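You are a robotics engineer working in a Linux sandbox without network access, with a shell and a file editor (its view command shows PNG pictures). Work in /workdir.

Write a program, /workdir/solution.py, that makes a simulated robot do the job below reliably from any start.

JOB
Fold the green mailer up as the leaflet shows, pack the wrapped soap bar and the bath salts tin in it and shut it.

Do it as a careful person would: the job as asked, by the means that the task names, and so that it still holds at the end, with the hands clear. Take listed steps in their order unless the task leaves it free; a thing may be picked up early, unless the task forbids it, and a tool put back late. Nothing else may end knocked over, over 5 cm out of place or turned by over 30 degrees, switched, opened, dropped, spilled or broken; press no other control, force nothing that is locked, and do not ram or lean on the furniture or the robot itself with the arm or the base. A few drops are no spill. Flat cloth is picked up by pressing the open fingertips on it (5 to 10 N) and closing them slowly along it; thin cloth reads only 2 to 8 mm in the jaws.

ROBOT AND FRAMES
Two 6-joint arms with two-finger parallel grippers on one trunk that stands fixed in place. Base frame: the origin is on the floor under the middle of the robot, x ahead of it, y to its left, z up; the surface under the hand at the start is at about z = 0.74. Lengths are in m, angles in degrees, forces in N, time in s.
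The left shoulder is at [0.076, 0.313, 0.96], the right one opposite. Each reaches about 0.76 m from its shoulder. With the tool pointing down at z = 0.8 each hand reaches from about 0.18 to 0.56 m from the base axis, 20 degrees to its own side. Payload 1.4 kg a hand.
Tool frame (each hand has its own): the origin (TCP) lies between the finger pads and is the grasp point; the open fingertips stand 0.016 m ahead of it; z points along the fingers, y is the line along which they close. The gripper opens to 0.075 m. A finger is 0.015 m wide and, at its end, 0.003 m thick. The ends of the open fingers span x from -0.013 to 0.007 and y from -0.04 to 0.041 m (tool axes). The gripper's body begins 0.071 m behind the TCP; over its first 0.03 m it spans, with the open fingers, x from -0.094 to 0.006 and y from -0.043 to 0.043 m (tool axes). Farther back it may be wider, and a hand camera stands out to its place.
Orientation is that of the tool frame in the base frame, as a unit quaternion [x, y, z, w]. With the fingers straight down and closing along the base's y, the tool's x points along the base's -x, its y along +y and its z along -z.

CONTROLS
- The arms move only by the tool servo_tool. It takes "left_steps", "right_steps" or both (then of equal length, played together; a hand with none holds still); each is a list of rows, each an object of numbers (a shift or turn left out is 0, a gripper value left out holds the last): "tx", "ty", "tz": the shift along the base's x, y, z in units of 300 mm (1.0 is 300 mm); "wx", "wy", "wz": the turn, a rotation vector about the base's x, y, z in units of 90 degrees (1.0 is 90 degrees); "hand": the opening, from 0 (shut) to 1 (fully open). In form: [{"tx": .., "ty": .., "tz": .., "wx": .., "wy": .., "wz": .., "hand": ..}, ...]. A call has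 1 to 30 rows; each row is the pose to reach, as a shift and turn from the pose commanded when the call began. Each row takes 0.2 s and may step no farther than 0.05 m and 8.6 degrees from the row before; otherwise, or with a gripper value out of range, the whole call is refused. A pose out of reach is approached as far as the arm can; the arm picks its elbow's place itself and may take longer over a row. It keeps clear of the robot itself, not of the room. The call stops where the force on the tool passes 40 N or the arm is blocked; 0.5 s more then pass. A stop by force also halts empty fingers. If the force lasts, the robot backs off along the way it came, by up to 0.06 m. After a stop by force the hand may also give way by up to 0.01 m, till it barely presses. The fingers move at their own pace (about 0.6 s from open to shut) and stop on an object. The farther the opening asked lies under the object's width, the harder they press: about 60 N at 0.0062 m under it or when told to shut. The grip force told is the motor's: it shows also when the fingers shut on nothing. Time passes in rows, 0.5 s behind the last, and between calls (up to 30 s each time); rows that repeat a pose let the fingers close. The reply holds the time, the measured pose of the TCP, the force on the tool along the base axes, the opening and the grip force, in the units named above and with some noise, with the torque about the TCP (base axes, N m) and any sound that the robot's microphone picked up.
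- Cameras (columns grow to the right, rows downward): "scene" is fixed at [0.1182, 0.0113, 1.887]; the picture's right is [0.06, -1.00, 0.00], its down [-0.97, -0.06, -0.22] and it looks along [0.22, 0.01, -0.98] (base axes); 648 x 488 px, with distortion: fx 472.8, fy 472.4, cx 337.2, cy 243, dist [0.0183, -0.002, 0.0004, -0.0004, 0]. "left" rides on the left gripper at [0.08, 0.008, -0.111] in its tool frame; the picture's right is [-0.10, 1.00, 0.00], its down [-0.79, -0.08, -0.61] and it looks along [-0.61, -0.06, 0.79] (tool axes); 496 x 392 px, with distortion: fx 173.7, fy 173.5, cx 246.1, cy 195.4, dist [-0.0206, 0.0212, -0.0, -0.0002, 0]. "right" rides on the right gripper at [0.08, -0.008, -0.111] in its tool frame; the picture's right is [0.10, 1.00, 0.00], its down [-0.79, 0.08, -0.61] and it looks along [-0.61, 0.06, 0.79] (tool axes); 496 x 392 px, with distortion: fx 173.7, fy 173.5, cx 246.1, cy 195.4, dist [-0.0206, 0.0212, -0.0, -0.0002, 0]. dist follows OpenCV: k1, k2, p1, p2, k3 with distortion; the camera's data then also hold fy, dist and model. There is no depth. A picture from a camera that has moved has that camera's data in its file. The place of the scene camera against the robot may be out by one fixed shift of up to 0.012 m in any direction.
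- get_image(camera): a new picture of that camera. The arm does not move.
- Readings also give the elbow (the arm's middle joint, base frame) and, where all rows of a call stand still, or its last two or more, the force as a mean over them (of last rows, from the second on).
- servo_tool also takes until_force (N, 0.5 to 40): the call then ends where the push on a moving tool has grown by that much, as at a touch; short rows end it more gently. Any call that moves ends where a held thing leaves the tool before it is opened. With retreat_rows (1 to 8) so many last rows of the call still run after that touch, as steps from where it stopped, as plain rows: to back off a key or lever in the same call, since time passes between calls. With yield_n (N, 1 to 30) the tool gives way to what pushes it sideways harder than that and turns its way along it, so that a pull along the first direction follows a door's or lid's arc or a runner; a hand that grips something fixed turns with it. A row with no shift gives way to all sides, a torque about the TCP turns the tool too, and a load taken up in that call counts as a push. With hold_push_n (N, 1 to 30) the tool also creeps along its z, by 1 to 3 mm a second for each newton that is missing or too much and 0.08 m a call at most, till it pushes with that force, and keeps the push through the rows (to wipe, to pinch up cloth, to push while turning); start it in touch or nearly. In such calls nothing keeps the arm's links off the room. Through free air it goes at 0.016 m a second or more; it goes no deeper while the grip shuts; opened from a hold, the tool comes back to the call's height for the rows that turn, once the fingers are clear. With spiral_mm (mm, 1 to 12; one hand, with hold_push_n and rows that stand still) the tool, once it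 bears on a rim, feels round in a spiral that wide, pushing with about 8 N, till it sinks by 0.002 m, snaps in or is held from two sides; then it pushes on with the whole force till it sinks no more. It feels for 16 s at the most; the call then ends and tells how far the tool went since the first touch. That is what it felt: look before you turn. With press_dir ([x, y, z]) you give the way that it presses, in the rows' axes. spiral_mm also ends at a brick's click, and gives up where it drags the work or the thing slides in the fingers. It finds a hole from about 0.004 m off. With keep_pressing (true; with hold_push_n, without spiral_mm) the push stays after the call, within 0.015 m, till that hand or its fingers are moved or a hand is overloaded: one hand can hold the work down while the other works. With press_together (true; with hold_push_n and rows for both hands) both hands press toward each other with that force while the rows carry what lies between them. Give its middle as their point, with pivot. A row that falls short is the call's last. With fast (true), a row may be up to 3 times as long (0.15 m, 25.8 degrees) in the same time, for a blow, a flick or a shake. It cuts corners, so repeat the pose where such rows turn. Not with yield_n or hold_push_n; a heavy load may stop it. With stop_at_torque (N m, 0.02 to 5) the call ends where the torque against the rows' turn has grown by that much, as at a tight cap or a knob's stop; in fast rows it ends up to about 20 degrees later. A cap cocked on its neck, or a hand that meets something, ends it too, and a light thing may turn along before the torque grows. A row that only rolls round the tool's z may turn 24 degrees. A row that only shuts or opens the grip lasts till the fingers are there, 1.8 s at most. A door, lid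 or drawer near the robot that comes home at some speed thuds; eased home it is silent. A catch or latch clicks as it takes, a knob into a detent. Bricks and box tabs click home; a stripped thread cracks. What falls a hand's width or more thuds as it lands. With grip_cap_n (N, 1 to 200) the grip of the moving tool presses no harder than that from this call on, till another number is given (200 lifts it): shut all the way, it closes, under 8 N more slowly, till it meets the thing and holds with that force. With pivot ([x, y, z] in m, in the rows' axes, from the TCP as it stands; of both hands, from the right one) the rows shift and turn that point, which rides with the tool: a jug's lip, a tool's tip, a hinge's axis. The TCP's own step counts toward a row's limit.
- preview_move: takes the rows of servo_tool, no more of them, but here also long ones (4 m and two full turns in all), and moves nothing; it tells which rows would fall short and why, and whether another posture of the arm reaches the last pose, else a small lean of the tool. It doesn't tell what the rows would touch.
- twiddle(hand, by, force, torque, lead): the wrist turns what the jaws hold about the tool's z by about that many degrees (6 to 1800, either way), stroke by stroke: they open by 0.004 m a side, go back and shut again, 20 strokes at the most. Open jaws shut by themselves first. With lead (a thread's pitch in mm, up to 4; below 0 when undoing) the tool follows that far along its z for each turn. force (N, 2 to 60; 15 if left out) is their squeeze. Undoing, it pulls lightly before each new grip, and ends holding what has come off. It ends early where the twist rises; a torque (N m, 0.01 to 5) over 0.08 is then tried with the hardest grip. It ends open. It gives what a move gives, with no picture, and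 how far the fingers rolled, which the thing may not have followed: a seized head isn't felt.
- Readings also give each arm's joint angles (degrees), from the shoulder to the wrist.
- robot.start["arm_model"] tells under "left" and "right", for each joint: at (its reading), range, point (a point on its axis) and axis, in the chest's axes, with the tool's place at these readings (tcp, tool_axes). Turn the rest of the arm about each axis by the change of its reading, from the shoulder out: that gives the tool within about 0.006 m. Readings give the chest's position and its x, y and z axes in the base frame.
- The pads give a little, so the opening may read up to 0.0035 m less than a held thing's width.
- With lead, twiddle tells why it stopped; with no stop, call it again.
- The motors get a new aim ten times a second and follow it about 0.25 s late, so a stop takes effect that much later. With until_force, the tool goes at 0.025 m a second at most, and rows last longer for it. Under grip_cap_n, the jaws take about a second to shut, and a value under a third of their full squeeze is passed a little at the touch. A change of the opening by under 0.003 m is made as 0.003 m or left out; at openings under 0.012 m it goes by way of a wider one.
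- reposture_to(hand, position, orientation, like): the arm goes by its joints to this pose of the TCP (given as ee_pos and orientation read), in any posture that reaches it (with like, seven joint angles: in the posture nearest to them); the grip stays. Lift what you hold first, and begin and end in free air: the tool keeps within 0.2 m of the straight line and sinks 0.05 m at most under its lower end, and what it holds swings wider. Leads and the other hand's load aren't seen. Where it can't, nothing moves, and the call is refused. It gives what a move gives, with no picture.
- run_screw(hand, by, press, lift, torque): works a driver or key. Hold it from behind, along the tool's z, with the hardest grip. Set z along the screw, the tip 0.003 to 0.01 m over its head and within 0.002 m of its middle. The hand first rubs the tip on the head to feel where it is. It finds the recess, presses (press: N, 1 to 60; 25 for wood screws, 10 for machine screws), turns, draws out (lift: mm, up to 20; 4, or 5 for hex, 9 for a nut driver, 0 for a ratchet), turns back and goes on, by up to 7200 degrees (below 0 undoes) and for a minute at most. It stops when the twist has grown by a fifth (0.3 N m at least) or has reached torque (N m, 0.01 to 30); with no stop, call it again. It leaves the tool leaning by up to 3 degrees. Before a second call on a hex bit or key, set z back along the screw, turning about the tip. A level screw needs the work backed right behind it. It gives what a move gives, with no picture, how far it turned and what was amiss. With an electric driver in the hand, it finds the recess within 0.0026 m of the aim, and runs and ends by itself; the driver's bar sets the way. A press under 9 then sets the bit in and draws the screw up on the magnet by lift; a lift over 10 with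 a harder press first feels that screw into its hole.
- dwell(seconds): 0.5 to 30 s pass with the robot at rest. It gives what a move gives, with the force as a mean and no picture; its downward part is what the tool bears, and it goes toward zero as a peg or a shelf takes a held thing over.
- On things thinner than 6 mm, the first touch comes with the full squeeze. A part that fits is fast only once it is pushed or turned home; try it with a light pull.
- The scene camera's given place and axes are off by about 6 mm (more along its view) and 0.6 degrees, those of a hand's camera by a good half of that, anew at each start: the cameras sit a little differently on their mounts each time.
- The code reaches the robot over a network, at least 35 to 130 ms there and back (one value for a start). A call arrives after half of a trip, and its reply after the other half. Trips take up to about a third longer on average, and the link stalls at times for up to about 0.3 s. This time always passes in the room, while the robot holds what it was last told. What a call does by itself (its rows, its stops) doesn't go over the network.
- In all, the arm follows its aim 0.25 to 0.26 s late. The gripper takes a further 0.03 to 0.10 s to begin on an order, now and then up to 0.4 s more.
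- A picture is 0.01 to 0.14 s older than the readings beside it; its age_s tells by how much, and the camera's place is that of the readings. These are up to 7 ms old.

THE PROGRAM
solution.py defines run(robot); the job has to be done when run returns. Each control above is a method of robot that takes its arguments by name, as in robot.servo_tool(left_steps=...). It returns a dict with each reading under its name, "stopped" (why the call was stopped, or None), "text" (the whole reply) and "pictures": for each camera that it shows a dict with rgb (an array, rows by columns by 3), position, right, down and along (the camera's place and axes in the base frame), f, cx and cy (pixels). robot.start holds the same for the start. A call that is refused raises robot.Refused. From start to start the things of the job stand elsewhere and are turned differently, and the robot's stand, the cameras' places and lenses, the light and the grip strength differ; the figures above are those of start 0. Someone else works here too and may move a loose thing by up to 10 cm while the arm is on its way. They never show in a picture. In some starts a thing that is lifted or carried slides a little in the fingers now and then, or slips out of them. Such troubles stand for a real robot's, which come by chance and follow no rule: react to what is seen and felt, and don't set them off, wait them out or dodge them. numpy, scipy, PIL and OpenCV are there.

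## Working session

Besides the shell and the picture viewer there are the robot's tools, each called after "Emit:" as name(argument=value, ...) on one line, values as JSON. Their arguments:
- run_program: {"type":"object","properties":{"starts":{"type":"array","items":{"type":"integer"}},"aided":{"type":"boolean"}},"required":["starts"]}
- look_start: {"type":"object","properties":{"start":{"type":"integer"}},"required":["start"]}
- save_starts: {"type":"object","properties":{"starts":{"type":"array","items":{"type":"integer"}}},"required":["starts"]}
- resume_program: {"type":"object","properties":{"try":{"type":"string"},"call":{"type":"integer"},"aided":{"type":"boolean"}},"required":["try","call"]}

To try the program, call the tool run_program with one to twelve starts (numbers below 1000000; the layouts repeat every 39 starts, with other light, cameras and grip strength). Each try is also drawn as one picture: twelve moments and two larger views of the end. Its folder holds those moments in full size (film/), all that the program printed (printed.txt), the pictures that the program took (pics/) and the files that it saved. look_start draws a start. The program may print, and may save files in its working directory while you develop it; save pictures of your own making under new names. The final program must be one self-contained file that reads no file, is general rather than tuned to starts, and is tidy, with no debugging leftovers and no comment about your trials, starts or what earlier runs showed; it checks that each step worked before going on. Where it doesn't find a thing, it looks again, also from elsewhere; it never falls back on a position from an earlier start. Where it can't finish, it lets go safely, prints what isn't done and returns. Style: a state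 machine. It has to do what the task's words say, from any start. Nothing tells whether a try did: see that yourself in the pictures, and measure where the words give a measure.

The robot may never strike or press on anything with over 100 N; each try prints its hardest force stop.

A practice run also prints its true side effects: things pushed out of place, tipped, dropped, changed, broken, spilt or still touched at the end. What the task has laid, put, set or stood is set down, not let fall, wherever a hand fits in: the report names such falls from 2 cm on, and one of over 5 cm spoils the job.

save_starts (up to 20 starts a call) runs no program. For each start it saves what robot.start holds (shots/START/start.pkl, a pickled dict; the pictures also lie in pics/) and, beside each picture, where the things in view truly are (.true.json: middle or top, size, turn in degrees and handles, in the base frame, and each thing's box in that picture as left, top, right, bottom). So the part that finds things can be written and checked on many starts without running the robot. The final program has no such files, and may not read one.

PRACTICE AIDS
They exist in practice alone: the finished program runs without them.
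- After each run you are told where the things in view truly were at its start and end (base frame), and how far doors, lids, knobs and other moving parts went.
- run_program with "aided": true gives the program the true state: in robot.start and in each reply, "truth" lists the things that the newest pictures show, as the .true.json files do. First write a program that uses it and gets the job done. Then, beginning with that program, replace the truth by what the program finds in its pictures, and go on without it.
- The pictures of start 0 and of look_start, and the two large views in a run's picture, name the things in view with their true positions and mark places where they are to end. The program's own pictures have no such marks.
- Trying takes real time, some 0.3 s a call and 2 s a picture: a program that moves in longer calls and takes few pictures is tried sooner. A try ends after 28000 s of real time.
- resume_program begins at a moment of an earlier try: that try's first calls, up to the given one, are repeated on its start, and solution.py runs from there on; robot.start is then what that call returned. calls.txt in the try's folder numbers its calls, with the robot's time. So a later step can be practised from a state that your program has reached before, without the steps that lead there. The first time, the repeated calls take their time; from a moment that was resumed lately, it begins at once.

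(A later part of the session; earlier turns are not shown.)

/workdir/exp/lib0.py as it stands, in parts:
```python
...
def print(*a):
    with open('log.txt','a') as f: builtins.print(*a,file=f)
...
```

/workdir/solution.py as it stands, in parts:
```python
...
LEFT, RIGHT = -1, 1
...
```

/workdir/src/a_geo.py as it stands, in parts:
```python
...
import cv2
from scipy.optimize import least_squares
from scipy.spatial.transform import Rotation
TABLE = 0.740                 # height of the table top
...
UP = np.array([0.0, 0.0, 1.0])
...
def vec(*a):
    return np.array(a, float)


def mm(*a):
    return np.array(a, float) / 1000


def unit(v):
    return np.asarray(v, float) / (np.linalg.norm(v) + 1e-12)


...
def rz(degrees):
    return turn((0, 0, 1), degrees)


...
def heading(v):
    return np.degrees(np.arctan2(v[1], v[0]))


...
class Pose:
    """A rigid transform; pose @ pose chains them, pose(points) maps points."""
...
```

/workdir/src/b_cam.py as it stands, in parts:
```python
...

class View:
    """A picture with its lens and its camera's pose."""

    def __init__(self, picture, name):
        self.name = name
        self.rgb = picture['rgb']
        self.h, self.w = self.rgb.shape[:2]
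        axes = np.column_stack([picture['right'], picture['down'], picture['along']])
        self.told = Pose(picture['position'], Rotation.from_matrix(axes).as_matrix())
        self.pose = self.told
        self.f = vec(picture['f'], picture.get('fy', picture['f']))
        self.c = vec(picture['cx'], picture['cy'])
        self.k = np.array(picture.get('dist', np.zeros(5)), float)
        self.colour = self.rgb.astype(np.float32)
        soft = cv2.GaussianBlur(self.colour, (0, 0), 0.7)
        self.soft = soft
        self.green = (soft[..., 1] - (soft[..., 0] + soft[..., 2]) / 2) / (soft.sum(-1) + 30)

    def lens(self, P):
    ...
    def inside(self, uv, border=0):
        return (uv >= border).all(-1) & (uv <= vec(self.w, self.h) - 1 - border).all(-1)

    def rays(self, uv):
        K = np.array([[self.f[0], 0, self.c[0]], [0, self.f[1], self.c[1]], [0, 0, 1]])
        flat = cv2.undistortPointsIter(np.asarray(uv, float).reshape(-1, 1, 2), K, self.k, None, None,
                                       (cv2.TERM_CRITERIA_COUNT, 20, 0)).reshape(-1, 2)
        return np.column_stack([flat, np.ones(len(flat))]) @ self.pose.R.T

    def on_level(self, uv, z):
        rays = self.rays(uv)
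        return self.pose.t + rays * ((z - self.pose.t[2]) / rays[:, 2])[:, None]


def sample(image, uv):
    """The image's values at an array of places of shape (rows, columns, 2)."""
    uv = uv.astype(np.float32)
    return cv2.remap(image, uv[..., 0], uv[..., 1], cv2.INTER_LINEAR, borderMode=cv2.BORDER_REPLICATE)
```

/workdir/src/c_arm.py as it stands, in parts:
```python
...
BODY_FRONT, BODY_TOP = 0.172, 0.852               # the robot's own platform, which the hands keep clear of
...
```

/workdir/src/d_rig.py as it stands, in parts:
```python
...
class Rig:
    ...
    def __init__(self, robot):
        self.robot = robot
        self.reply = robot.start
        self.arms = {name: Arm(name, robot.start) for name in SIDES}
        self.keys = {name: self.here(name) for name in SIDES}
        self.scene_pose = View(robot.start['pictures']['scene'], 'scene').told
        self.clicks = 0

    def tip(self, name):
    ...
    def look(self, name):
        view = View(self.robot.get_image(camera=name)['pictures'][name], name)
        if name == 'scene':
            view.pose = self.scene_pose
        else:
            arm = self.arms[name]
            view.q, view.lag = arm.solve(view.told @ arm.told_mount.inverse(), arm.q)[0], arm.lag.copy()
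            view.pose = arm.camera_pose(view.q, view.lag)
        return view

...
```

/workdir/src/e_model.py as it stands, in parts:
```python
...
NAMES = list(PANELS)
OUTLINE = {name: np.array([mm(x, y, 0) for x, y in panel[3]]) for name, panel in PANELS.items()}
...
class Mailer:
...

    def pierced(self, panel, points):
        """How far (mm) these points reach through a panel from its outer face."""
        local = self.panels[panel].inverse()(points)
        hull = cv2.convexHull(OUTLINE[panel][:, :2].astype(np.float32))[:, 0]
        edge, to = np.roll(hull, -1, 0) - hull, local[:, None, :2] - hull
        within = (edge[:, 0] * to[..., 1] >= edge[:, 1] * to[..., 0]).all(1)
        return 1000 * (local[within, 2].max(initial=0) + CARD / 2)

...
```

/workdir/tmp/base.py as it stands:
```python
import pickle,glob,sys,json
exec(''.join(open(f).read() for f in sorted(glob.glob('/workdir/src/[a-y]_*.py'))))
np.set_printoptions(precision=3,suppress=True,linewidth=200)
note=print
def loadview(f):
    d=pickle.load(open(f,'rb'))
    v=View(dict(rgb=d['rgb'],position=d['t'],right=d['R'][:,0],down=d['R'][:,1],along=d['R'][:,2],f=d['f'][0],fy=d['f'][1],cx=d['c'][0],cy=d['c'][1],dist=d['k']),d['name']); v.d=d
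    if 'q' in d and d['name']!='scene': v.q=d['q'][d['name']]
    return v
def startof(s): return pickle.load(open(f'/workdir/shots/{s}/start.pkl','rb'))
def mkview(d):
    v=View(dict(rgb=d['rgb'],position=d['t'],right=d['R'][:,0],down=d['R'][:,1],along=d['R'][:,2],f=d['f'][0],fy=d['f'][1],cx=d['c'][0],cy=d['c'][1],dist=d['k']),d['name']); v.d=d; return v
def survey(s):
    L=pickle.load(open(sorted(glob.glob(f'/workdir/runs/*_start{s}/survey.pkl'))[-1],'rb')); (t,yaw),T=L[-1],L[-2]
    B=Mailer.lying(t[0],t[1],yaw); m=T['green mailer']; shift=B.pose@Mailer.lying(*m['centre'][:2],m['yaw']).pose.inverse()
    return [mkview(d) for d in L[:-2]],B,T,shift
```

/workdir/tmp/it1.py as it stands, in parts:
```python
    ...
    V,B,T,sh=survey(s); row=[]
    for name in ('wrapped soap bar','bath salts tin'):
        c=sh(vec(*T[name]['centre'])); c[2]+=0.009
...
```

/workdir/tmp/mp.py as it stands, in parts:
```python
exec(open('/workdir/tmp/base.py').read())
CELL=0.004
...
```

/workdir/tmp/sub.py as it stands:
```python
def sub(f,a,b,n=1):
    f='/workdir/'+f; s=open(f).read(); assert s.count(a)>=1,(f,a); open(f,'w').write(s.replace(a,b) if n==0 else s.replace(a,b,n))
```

View /workdir/tmp/m.png

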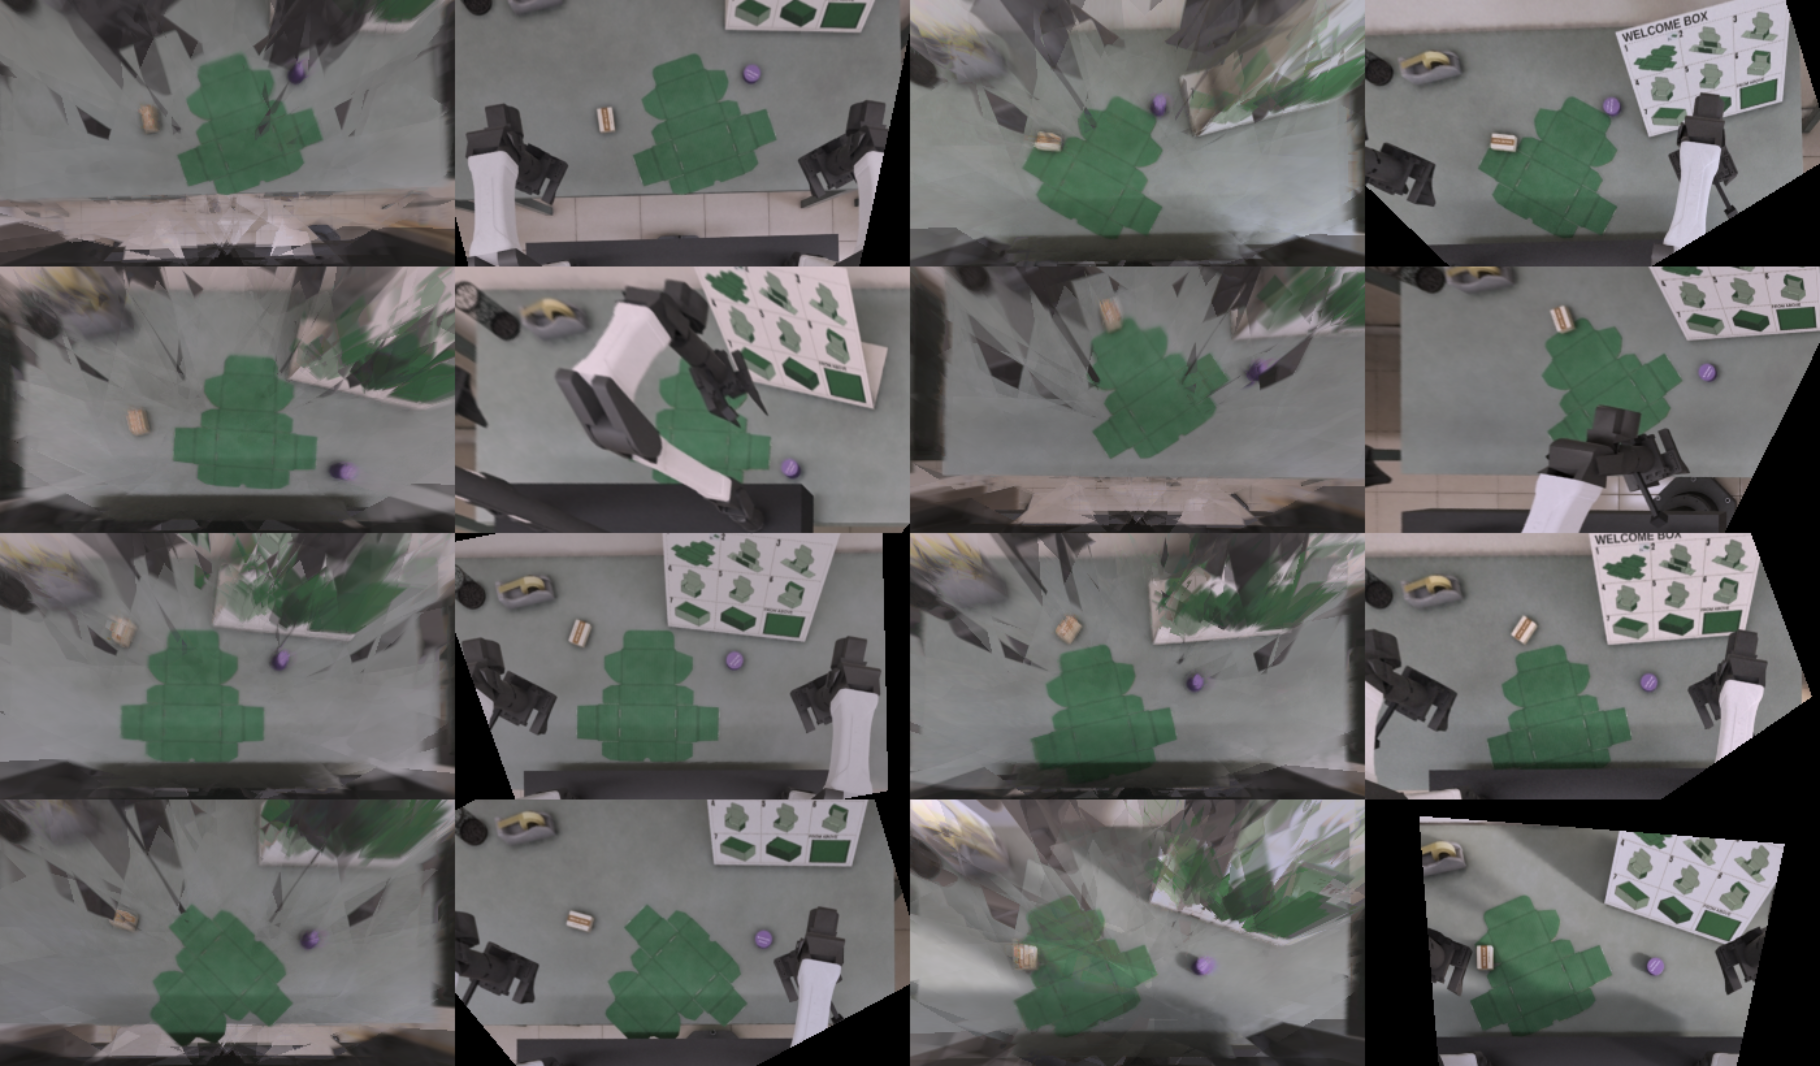

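```bash
cd /workdir && python3 - <<'EOF'
exec(open('/workdir/tmp/sub.py').read())
sub('src/b_cam.py',"def __init__(self, picture, name):","def __init__(self, picture, name, gains=1.0):")
sub('src/b_cam.py',"""        self.colour = self.rgb.astype(np.float32)
        soft = cv2.GaussianBlur(self.colour, (0, 0), 0.7)
        self.soft = soft
        self.green = (soft[..., 1] - (soft[..., 0] + soft[..., 2]) / 2) / (soft.sum(-1) + 30)
""","""        self.balance(gains)

    def balance(self, gains):
        self.colour = (self.rgb * gains).astype(np.float32)
        self.soft = cv2.GaussianBlur(self.colour, (0, 0), 0.7)
        self.green = greenness(self.soft)
""")
sub('src/b_cam.py',"class View:","""TABLE_COLOUR = vec(122, 130, 121)       # every camera is balanced to show the table like this


def greenness(colour):
    return (colour[..., 1] - (colour[..., 0] + colour[..., 2]) / 2) / (colour.sum(-1) + 30)


def warmth(colour):
    return (colour[..., 0] - colour[..., 2]) / (colour.sum(-1) + 30)


class View:""")
sub('src/b_cam.py',"""    def on_level(self, uv, z):
        rays = self.rays(uv)
        return self.pose.t + rays * ((z - self.pose.t[2]) / rays[:, 2])[:, None]
""","""    def colours(self, grid):
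        \"\"\"The colours at a grid of points; black where they are out of view.\"\"\"
        local = (grid - self.pose.t) @ self.pose.R
        uv = self.lens(local)
        return sample(self.soft, uv) * (self.inside(uv) & (local[..., 2] > 0.02))[..., None]
""")
s=open('/workdir/src/b_cam.py').read()
a=s.index('    def rays('); b=s.index('    def colours(')
open('/workdir/src/b_cam.py','w').write(s[:a]+s[b:])
sub('src/d_rig.py',"view = View(self.robot.get_image(camera=name)['pictures'][name], name)","view = View(self.robot.get_image(camera=name)['pictures'][name], name, self.gains.get(name, 1.0))")
sub('src/d_rig.py',"        self.clicks = 0\n","        self.gains = {}\n        self.clicks = 0\n")
EOF
grep -n "rays(\|on_level" src/*.py
cat > src/f_table.py <<'EOF'
# ---------------------------------------------------------------- seeing the table and the things on it

class Grid:
    """Level cells at one height; rows run along x and columns along y."""

    def __init__(self, centre, half, cell, z=TABLE):
        self.cell = cell
        self.xs, self.ys = (c + cell * np.arange(-round(h / cell), round(h / cell) + 1) for c, h in zip(centre, half))
        X, Y = np.meshgrid(self.xs, self.ys, indexing='ij')
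        self.points = np.stack([X, Y, np.full_like(X, z)], -1)

    def cover(self, polygons):
        """1 in the cells under these polygons, else 0."""
        mask = np.zeros(self.points.shape[:2], np.float32)
        for polygon in polygons:
            cells = (polygon[:, :2] - self.points[0, 0, :2])[:, ::-1] / self.cell
            cv2.fillPoly(mask, [np.round(cells * 16).astype(np.int32)], 1, shift=4)
        return mask


def whole_table(z=TABLE):
    return Grid((0.5, 0), (0.4, 0.68), 0.005, z)


def grown(mask, cells):
    return cv2.dilate(mask.astype(np.float32), np.ones((2 * cells + 1,) * 2))


def balance(views, blank):
    """Finds each camera's colour gains from the table round the blank, and applies them to these views."""
    grid = whole_table()
    under = grid.cover(blank.outlines())
    ring, gains = grown(under, 12) > grown(under, 3), {}
    for name in {view.name for view in views}:
        seen = np.vstack([view.colours(grid.points)[ring] for view in views if view.name == name])
        seen = seen[seen[:, 1] > 0.7 * np.percentile(seen[seen[:, 1] > 0, 1], 70)]
        gains[name] = TABLE_COLOUR / np.median(seen, axis=0)
    for view in views:
        view.balance(gains[view.name])
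    return gains


class Table:
    """For each y, the stretch of x over which the table top is free: from its near edge to what stands at the back."""

    def __init__(self, views, blank, things):
        grid = whole_table()
        colours = np.array([view.colours(grid.points) for view in views])
        lit = colours[..., 1] > 65
        like = lit & (np.abs(greenness(colours) - greenness(TABLE_COLOUR)) < 0.011)
        share = cv2.blur(like.sum(0) / np.maximum(lit.sum(0), 1), (3, 3))
        loose = grown(grid.cover([thing.outline() for thing in things]), 5)
        under = grown(grid.cover(blank.outlines()), 2)
        free = (share > 0.45) | (loose > 0)
        middle = np.searchsorted(grid.xs, np.clip(blank.pose.t[0], 0.33, 0.42))
        blocked = cv2.morphologyEx((~free & (under == 0)).astype(np.uint8), cv2.MORPH_OPEN, np.ones((4, 4))) > 0
        blocked[0] = blocked[-1] = True
        self.ys = grid.ys
        self.far = minimum_filter1d(median_filter(grid.xs[middle + blocked[middle:].argmax(0)], 7), 5)
        edges = grid.xs[middle - blocked[middle::-1].argmax(0)]
        self.near = np.percentile(edges[np.abs(grid.ys) < 0.4], 60)
        self.share = share

    def clearance(self, points, radii=0.0):
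        """How far balls about these points keep from what stands at the back, which leans away as it rises."""
        sideways = np.linspace(-0.06, 0.06, 13)
        far = np.interp(points[:, 1:2] + sideways, self.ys, self.far) + 0.4 * np.maximum(points[:, 2:] - TABLE, 0)
        return (np.hypot(np.maximum(far - points[:, :1], 0), sideways).min(1) - radii).min()


class Thing:
    """The soap bar or the tin: its shape, its colours and where it lies."""
    HEIGHT = 0.018

    def __init__(self, name, side, width, shape):
        self.name, self.side, self.width, self.shape = name, side, width, shape
        self.pose = None

    def outline(self):
        return self.pose(self.shape)

    def looks(self, colours):
        """For each colour, from -1 to 1: whether it is the thing's at all, and whether it is the one that marks it."""
        lit, green, warm = colours.sum(-1) > 110, greenness(colours), warmth(colours)
        if self.name == 'tin':
            body = mark = np.clip((-green - 0.025) / 0.015, -1, 1) * (warm < 0.01) - (warm >= 0.01)
        else:
            body = np.clip(np.minimum(warm - 0.035, 0.03 - green) / 0.015, -1, 1)
            mark = np.clip(np.minimum(warm - 0.14, 0.015 - green) / 0.04, -1, 1)
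        return (body * lit).astype(np.float32), (mark * lit).astype(np.float32)

    def hints(self, views):
        """The places on the table that show most of the thing's colour, best first."""
        grid = whole_table(TABLE + self.HEIGHT)
        marks = np.array([self.looks(view.colours(grid.points))[1] for view in views])
        score = cv2.GaussianBlur(np.maximum(marks, 0).sum(0) / (np.abs(marks).sum(0) + 1), (0, 0), 2.5)
        peaks = (score == grown(score, 8)) & (score > 0.05)
        return grid.points[peaks][np.argsort(-score[peaks])][:4]

    def fit(self, views, near, reach):
        """The best pose within reach of a place, and how well it fits (1 is perfect)."""
        top, cell = vec(near[0], near[1], TABLE + self.HEIGHT), 0.0015
        grid, stencil = Grid(top, (reach + 0.075,) * 2, cell, top[2]), Grid((0, 0), (0.075, 0.075), cell)
        yaws = range(0, 180, 4) if self.name == 'soap' else [0]
        scores, weight = 0.0, 0.0
        for view in views:
            body, mark = self.looks(view.colours(grid.points))
            ray = view.pose.t - top
            foot = np.clip(ray * self.HEIGHT / (ray[2] + self.HEIGHT), -0.03, 0.03)
            share = (ray[2] / np.linalg.norm(ray)) ** 2 * min(1, view.f[0] / np.linalg.norm(ray) / 700)
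            maps = []
            for yaw in yaws:
                shape = self.shape @ rz(yaw).T
                hull = cv2.convexHull(np.vstack([shape, shape + foot])[:, :2].astype(np.float32))[:, 0]
                inner = stencil.cover([hull])
                maps.append(cv2.matchTemplate(body, 2 * inner - grown(inner, 4), cv2.TM_CCORR) / grown(inner, 4).sum())
                if self.name == 'soap':
                    band = stencil.cover([self.shape * vec(1, 0.37, 0) @ rz(yaw).T])
                    face = stencil.cover([shape])
                    maps[-1] = (maps[-1] + cv2.matchTemplate(mark, 2 * band - face, cv2.TM_CCORR) / face.sum()) / 2
            scores += share * np.array(maps)
            weight += share * np.abs(body[50:-50, 50:-50]).mean()
        k, i, j = np.unravel_index(scores.argmax(), scores.shape)
        return float(scores.max() / (weight + 0.05)), Pose((grid.xs[i + 50], grid.ys[j + 50], TABLE), rz(yaws[k]))


def soap_bar():
    return Thing('soap', LEFT, 0.046, np.array([mm(35, 23, 0), mm(-35, 23, 0), mm(-35, -23, 0), mm(35, -23, 0)]))


def salts_tin():
    return Thing('tin', RIGHT, 0.051, np.array([rz(a) @ mm(25.5, 0, 0) for a in range(0, 360, 20)]))


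EOF
python3 - <<'EOF'
exec(open('/workdir/tmp/sub.py').read())
sub('src/a_geo.py',"from scipy.optimize","from scipy.ndimage import median_filter, minimum_filter1d\nfrom scipy.optimize")
sub('src/e_model.py',"    def pierced(","    def outlines(self):\n        return [self.panels[name](OUTLINE[name]) for name in NAMES]\n\n    def pierced(")
EOF
cat > tmp/mp2.py <<'EOF'
exec(open('/workdir/tmp/base.py').read())
import time
rows=[]
for s in (1,5,7,13,14,19,26,37):
    V,B,T,shift=survey(s); balance(V,B); things=[soap_bar(),salts_tin()]; out=f'{s}'
    for th,tn in zip(things,('wrapped soap bar','bath salts tin')):
        t0=time.time(); H=th.hints(V); fits=[th.fit(V[:5]+V[10:12],h,0.015) for h in H]; k=int(np.argmax([f[0] for f in fits])); sc,P=th.fit(V,H[k],0.015); th.pose=P
        tp=shift(np.array(T[tn]['centre'])); out+=f" {th.name} {np.round([f[0] for f in fits],2)} {sc:.2f} err {np.round((P.t-tp)[:2]*1000,1)}"+(f" {(heading(P.R[:,0])-T[tn]['yaw']+90)%180-90:.0f}" if th.name=='soap' else '')+f' {time.time()-t0:.1f}s'
    tb=Table(V,B,things); print(out,'near',round(tb.near,3))
    g=whole_table(); im=np.repeat((tb.share*255).astype(np.uint8)[...,None],3,2)
    for j,f in enumerate(tb.far): im[int(round((f-g.xs[0])/g.cell)),j]=(0,0,255)
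    im[int(round((tb.near-g.xs[0])/g.cell))]=(255,0,0)
    rows.append(im[::-1,::-1]); rows.append(V[0].colours(g.points).clip(0,255).astype(np.uint8)[::-1,::-1,::-1])
im=np.vstack([np.hstack(rows[i:i+4]) for i in range(0,16,4)])
cv2.imwrite('/workdir/tmp/m.png',cv2.resize(im,None,fx=1.5,fy=1.5))
EOF
python3 tmp/mp2.py
```

```text
Traceback (most recent call last):
  File "/workdir/tmp/mp2.py", line 7, in <module>
    t0=time.time(); H=th.hints(V); fits=[th.fit(V[:5]+V[10:12],h,0.015) for h in H]; k=int(np.argmax([f[0] for f in fits])); sc,P=th.fit(V,H[k],0.015); th.pose=P
                                                                                           ~~~~~~~~~^^^^^^^^^^^^^^^^^^^^^^
ValueError: attempt to get argmax of an empty sequence
```

View /workdir/tmp/m.png

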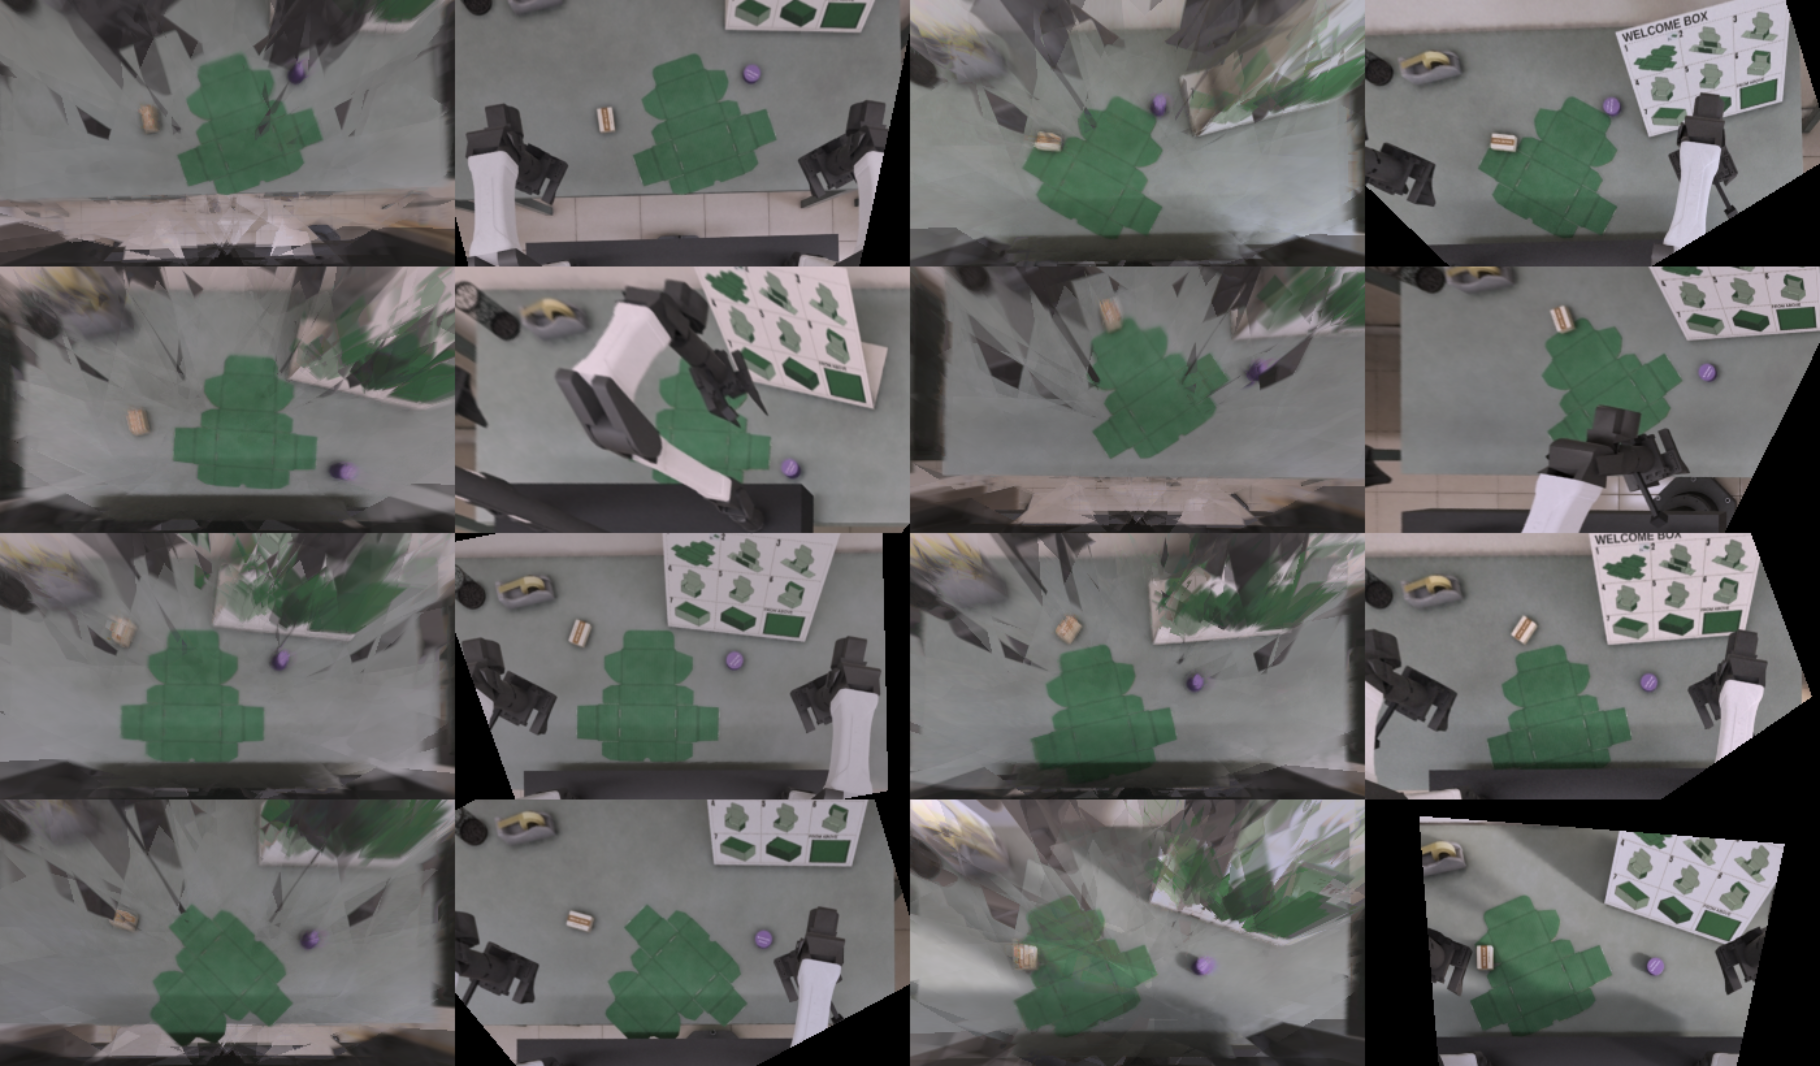

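```bash
cd /workdir && cat > tmp/mp3.py <<'EOF'
exec(open('/workdir/tmp/base.py').read())
for s in (1,5,7,13,14,19,26,37):
    V,B,T,shift=survey(s); balance(V,B); so=T['wrapped soap bar']; P=Pose(shift(np.array(so['centre']))+0.009*UP,rz(so['yaw'])); Q=shift(np.array(T['bath salts tin']['centre']))+0.009*UP
    def pts(xs,ys): return np.array([[mm(x,y,0) for x in xs] for y in ys])
    out=f'{s}'
    for nm,G in (('band',P(pts(range(-28,29,2),range(-5,6,2)))),('cream',P(pts(range(-28,29,2),(-17,-15,15,17)))),('tin',Q+pts(range(-16,17,2),range(-16,17,2)))):
        C=[v.colours(G).reshape(-1,3) for v in V]; C=np.vstack([c for c in C if np.percentile(c.sum(1),10)>170]); 
        out+=f' | {nm} {np.median(C,0).astype(int)} g{np.percentile(greenness(C),(10,50,90))} w{np.percentile(warmth(C),(10,50,90))}'
    print(out)
EOF
python3 tmp/mp3.py
```

```text
1 | band [146 129 103] g[0.004 0.009 0.011] w[0.014 0.103 0.158] | cream [182 179 164] g[0.005 0.012 0.014] w[0.013 0.031 0.043] | tin [137 124 153] g[-0.066 -0.048 -0.034] w[-0.045 -0.032 -0.025]
5 | band [152 135 109] g[0.005 0.011 0.015] w[0.012 0.094 0.152] | cream [186 187 174] g[0.005 0.013 0.017] w[0.008 0.016 0.026] | tin [135 122 153] g[-0.071 -0.053 -0.039] w[-0.05  -0.04  -0.032]
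7 | band [157 137 112] g[0.003 0.006 0.01 ] w[0.015 0.1   0.145] | cream [185 177 159] g[0.005 0.007 0.011] w[0.013 0.04  0.064] | tin [137 126 145] g[-0.07  -0.043 -0.011] w[-0.05  -0.024 -0.008]
13 | band [150 134 109] g[0.006 0.009 0.012] w[0.057 0.099 0.128] | cream [185 182 170] g[0.006 0.008 0.012] w[0.016 0.025 0.035] | tin [137 130 155] g[-0.077 -0.047  0.003] w[-0.056 -0.037 -0.009]
14 | band [149 138 119] g[0.01  0.012 0.019] w[0.008 0.073 0.12 ] | cream [171 168 153] g[0.011 0.012 0.017] w[0.02  0.027 0.042] | tin [132 117 148] g[-0.07  -0.052 -0.031] w[-0.043 -0.033 -0.022]
19 | band [159 138 110] g[0.006 0.008 0.011] w[0.087 0.113 0.156] | cream [202 196 180] g[0.007 0.009 0.012] w[0.029 0.036 0.052] | tin [128 111 150] g[-0.081 -0.062  0.002] w[-0.058 -0.045 -0.009]
26 | band [143 127 106] g[0.008 0.011 0.014] w[0.049 0.091 0.135] | cream [170 171 161] g[0.009 0.011 0.016] w[0.01  0.016 0.037] | tin [130 121 146] g[-0.075 -0.052 -0.021] w[-0.051 -0.039 -0.021]
37 | band [114  98  81] g[0.003 0.007 0.014] w[0.021 0.106 0.153] | cream [153 151 138] g[0.007 0.013 0.018] w[0.006 0.026 0.047] | tin [133 115 157] g[-0.084 -0.066 -0.037] w[-0.064 -0.053 -0.04 ]
```

```bash
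cd /workdir && cat > tmp/mp4.py <<'EOF'
exec(open('/workdir/tmp/base.py').read())
rows=[]
for s in (1,5,7,14,19,37):
    V,B,T,shift=survey(s); balance(V,B); so=T['wrapped soap bar']; g=Grid(shift(np.array(so['centre'])),(0.06,0.06),0.001,TABLE+0.018)
    rows.append(np.hstack([v.colours(g.points)[::-1,::-1,::-1] for v in V[:2]+V[3:]]))
cv2.imwrite('/workdir/tmp/m.png',np.vstack(rows).clip(0,255).astype(np.uint8))
EOF
python3 tmp/mp4.py
```

```text
(no output)
```

View /workdir/tmp/m.png

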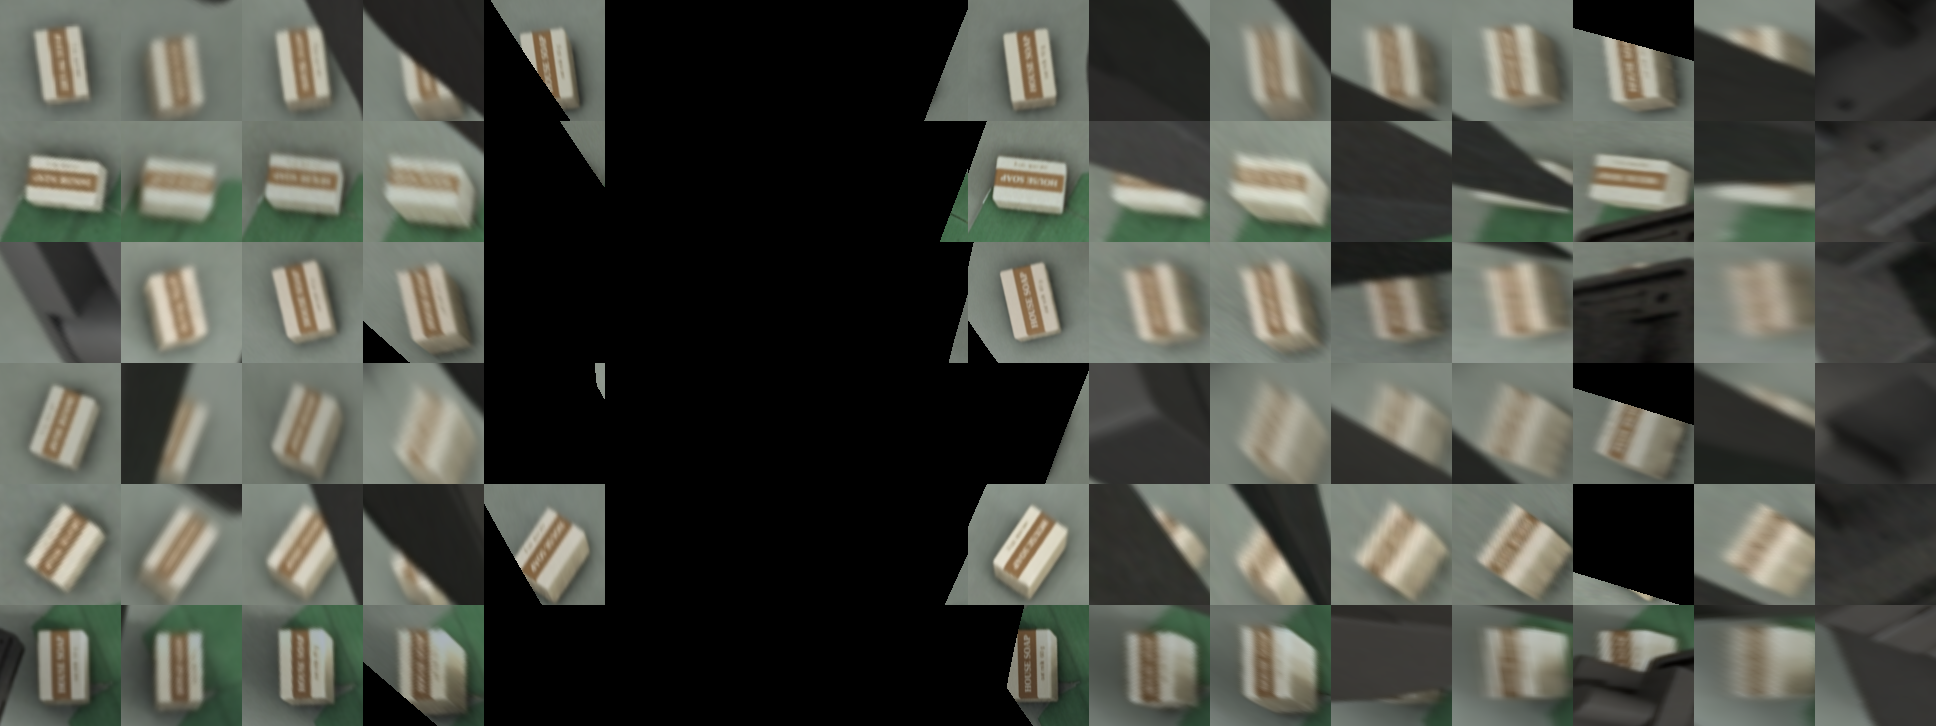

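```bash
cd /workdir && python3 - <<'EOF'
s=open('/workdir/src/f_table.py').read()
a=s.index('class Thing:')
s=s[:a]+'''class Thing:
    """The soap bar, known by the brown band on its top, or the round purple tin."""
    HEIGHT = 0.018

    def __init__(self, name, side, width):
        self.name, self.side, self.width, self.round = name, side, width, name == 'tin'
        self.shape = np.array([rz(a) @ vec(width / 2, 0, 0) for a in range(0, 360, 20)] if self.round else
                              [vec(0.035 * x, width / 2 * y, 0) for x, y in ((1, 1), (-1, 1), (-1, -1), (1, -1))])
        self.pose = None

    def outline(self):
        return self.pose(self.shape)

    def marks(self, view, grid):
        """From 1 where the view shows the thing's colour to -1 where it shows another; 0 where it is dark."""
        colours = view.colours(grid.points)
        green, warm = greenness(colours), warmth(colours)
        beyond = np.minimum(-0.02 - green, 0.015 - warm) / 0.012 if self.round else \\
            np.minimum((warm - 0.068) / 0.025, (0.03 - green) / 0.01)
        return (np.clip(beyond, -1, 1) * (colours.sum(-1) > 170)).astype(np.float32)

    def hints(self, views):
        """The places on the table that show most of the thing's colour, best first."""
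        grid = whole_table(TABLE + self.HEIGHT)
        marks = np.array([self.marks(view, grid) for view in views])
        share = np.maximum(marks, 0).sum(0) / ((marks != 0).sum(0) + 1)
        score = cv2.GaussianBlur(share, (0, 0), 2.5) - 1.5 * cv2.GaussianBlur(share, (0, 0), 8)
        peaks = (score == grown(score, 8)) & (score > 0.02)
        return grid.points[peaks][np.argsort(-score[peaks])][:4]

    def fit(self, views, near, reach=0.018):
        """How well the thing fits within reach of a place (1 is perfect), and its best pose there."""
        top, cell, half = vec(near[0], near[1], TABLE + self.HEIGHT), 0.0015, 44
        grid, stencil = Grid(top, (reach + half * cell,) * 2, cell, top[2]), Grid((0, 0), (half * cell,) * 2, cell)
        yaws, scores, weight = [0] if self.round else range(0, 180, 3), 0.0, 0.05
        for view in views:
            marks, ray = self.marks(view, grid), view.pose.t - top
            share = unit(ray)[2] ** 3 * min(1.5, view.f[0] / np.linalg.norm(ray) / 600)
            foot = np.clip(ray * self.HEIGHT / (ray[2] + self.HEIGHT), -0.03, 0.03)
            maps = []
            for yaw in yaws:
                corners = np.vstack([self.shape, self.shape + foot]) if self.round else self.shape * vec(1, 0.37, 0)
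                inner = stencil.cover([cv2.convexHull((corners @ rz(yaw).T)[:, :2].astype(np.float32))[:, 0]])
                ring = grown(inner, 5) - inner
                maps.append(cv2.matchTemplate(marks, inner / inner.sum() - ring / ring.sum(), cv2.TM_CCORR) / 2)
            scores += share * np.array(maps)
            weight += share * (marks[half:-half, half:-half] != 0).mean()
        k, i, j = np.unravel_index(scores.argmax(), scores.shape)
        return float(scores.max() / weight), Pose((grid.xs[i + half], grid.ys[j + half], TABLE), rz(yaws[k]))

    def find(self, views):
        """Looks for the thing all over the table, and tells whether it was found."""
        score, pose = max((self.fit(views, hint) for hint in self.hints(views)), key=lambda fit: fit[0], default=(0, None))
        if score > 0.3:
            self.pose = pose
        return score > 0.3


'''
open('/workdir/src/f_table.py','w').write(s)
exec(open('/workdir/tmp/sub.py').read())
sub('tmp/mp2.py',"[soap_bar(),salts_tin()]","[Thing('soap',-1,0.046),Thing('tin',1,0.051)]")
sub('tmp/mp2.py',"th.fit(V[:5]+V[10:12],h,0.015)","th.fit(V,h)")
EOF
python3 tmp/mp2.py
```

```text
Traceback (most recent call last):
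  File "/workdir/tmp/mp2.py", line 7, in <module>
    t0=time.time(); H=th.hints(V); fits=[th.fit(V,h) for h in H]; k=int(np.argmax([f[0] for f in fits])); sc,P=th.fit(V,H[k],0.015); th.pose=P
                                                                        ~~~~~~~~~^^^^^^^^^^^^^^^^^^^^^^
ValueError: attempt to get argmax of an empty sequence
```

View /workdir/tmp/m.png

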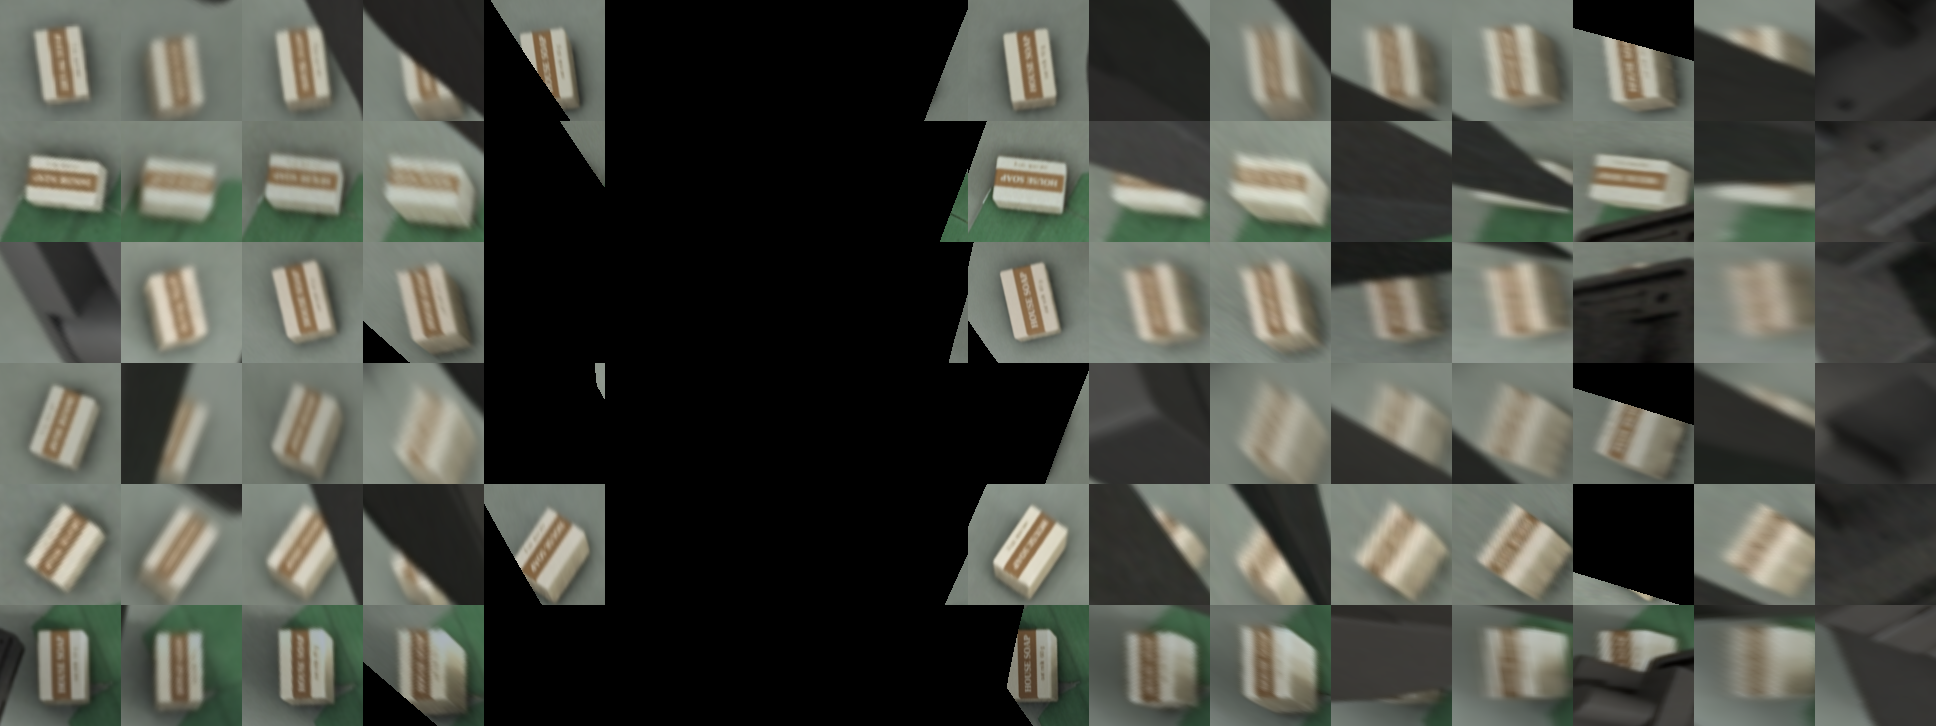

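```bash
cd /workdir && python3 - <<'EOF'
exec(open('/workdir/tmp/sub.py').read())
sub('src/f_table.py',"peaks = (score == grown(score, 8)) & (score > 0.02)","peaks = (score > grown(score, 8) - 1e-6) & (score > 0.02)")
EOF
rm tmp/m.png; python3 tmp/mp2.py
```

```text
1 soap [0.73 0.1  1.25] 1.59 err [-365.2 -799. ] -18 3.0s tin [0.79] 0.78 err [0.7 1.6] 0.2s near 0.305
5 soap [0.74] 0.74 err [ 0.8 -1.4] 1 1.5s tin [0.77] 0.77 err [ 0.2 -1.1] 0.2s near 0.17
7 soap [0.68 0.09 0.02 0.18] 0.68 err [0.9 0.2] -1 3.9s tin [0.77] 0.77 err [-2.8 -0.9] 0.2s near 0.195
13 soap [0.63 1.88 0.05 0.12] 1.82 err [-590.1 -555.5] 45 4.0s tin [0.79] 0.78 err [-1.8  3. ] 0.2s near 0.255
14 soap [0.69 0.56 0.26] 0.68 err [-0.5 -0.9] -0 3.0s tin [0.74] 0.73 err [ 2.3 -0.5] 0.2s near 0.19
19 soap [0.76 0.03 0.25 0.23] 0.76 err [-1.1 -1. ] 2 3.8s tin [0.81] 0.80 err [-2.3 -1.1] 0.2s near 0.16
26 soap [0.66 2.26 0.04 0.02] 2.29 err [-369.9 -748.8] 43 3.9s tin [0.85] 0.84 err [1.8 0.5] 0.2s near 0.205
37 soap [0.71 0.47] 0.71 err [-1.4  0.7] -1 2.3s tin [0.84] 0.84 err [-0.7  0.8] 0.2s near 0.19
```

View /workdir/tmp/m.png

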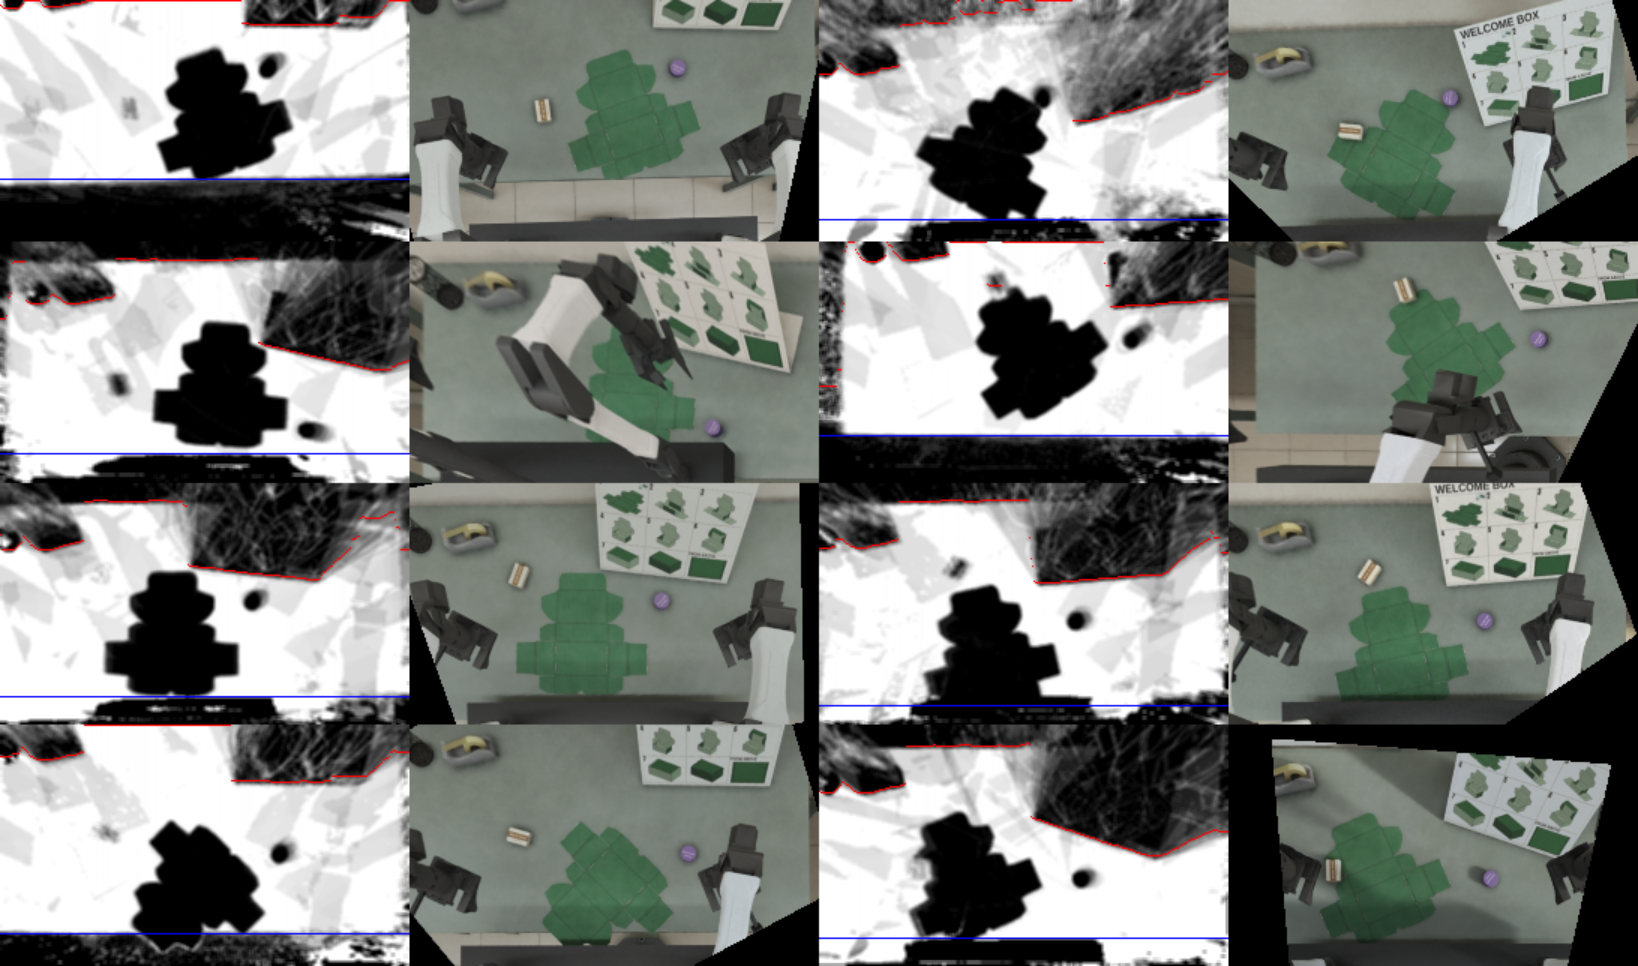

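```bash
cd /workdir && python3 - <<'EOF'
exec(open('/workdir/tmp/sub.py').read())
sub('src/f_table.py',"yaws, scores, weight = [0] if self.round else range(0, 180, 3), 0.0, 0.05","yaws, scores, weight = [0] if self.round else range(0, 180, 3), 0.0, 0.15")
sub('src/f_table.py',"""            weight += share * (marks[half:-half, half:-half] != 0).mean()
        k, i, j = np.unravel_index(scores.argmax(), scores.shape)
        return float(scores.max() / weight),""","""            weight += share * (marks != 0)[half:-half, half:-half].any()
        k, i, j = np.unravel_index(scores.argmax(), scores.shape)
        return float(scores.max() / weight),""")
sub('src/f_table.py',"weight += share * (marks != 0)[half:-half, half:-half].any()","weight += share * np.sqrt((marks != 0)[half // 2:-half // 2, half // 2:-half // 2].mean())")
sub('src/f_table.py',"peaks = (score > grown(score, 8) - 1e-6) & (score > 0.02)","peaks = (score > grown(score, 8) - 1e-6) & (score > 0.02) & (grid.points[..., 0] > BODY_FRONT)")
EOF
python3 tmp/mp2.py
```

```text
1 soap [0.63] 0.63 err [-5.7 -1.5] 3 1.5s tin [0.72] 0.72 err [0.7 1.6] 0.2s near 0.305
5 soap [0.64] 0.65 err [ 0.8 -1.4] 1 1.6s tin [0.71] 0.71 err [ 0.2 -1.1] 0.2s near 0.17
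7 soap [0.6  0.06 0.01 0.11] 0.61 err [0.9 0.2] -1 3.9s tin [0.62] 0.64 err [-2.8 -0.9] 0.2s near 0.195
13 soap [0.54 0.09 0.09 0.1 ] 0.54 err [-3.1 -1. ] -0 3.8s tin [0.7] 0.71 err [-1.8  3. ] 0.2s near 0.255
14 soap [0.57 0.09] 0.57 err [-0.5 -0.9] -0 2.3s tin [0.72] 0.72 err [ 2.3 -0.5] 0.2s near 0.19
19 soap [0.67 0.11 0.22 0.19] 0.68 err [-1.1 -1. ] 2 3.7s tin [0.76] 0.76 err [-2.3 -1.1] 0.2s near 0.16
26 soap [0.57 0.03 0.16 0.01] 0.57 err [-1.9 -4.3] 1 3.8s tin [0.7] 0.71 err [1.8 0.5] 0.2s near 0.205
37 soap [0.76 0.16] 0.75 err [-1.4  0.7] -1 2.5s tin [0.81] 0.81 err [-0.7  0.8] 0.2s near 0.19
```

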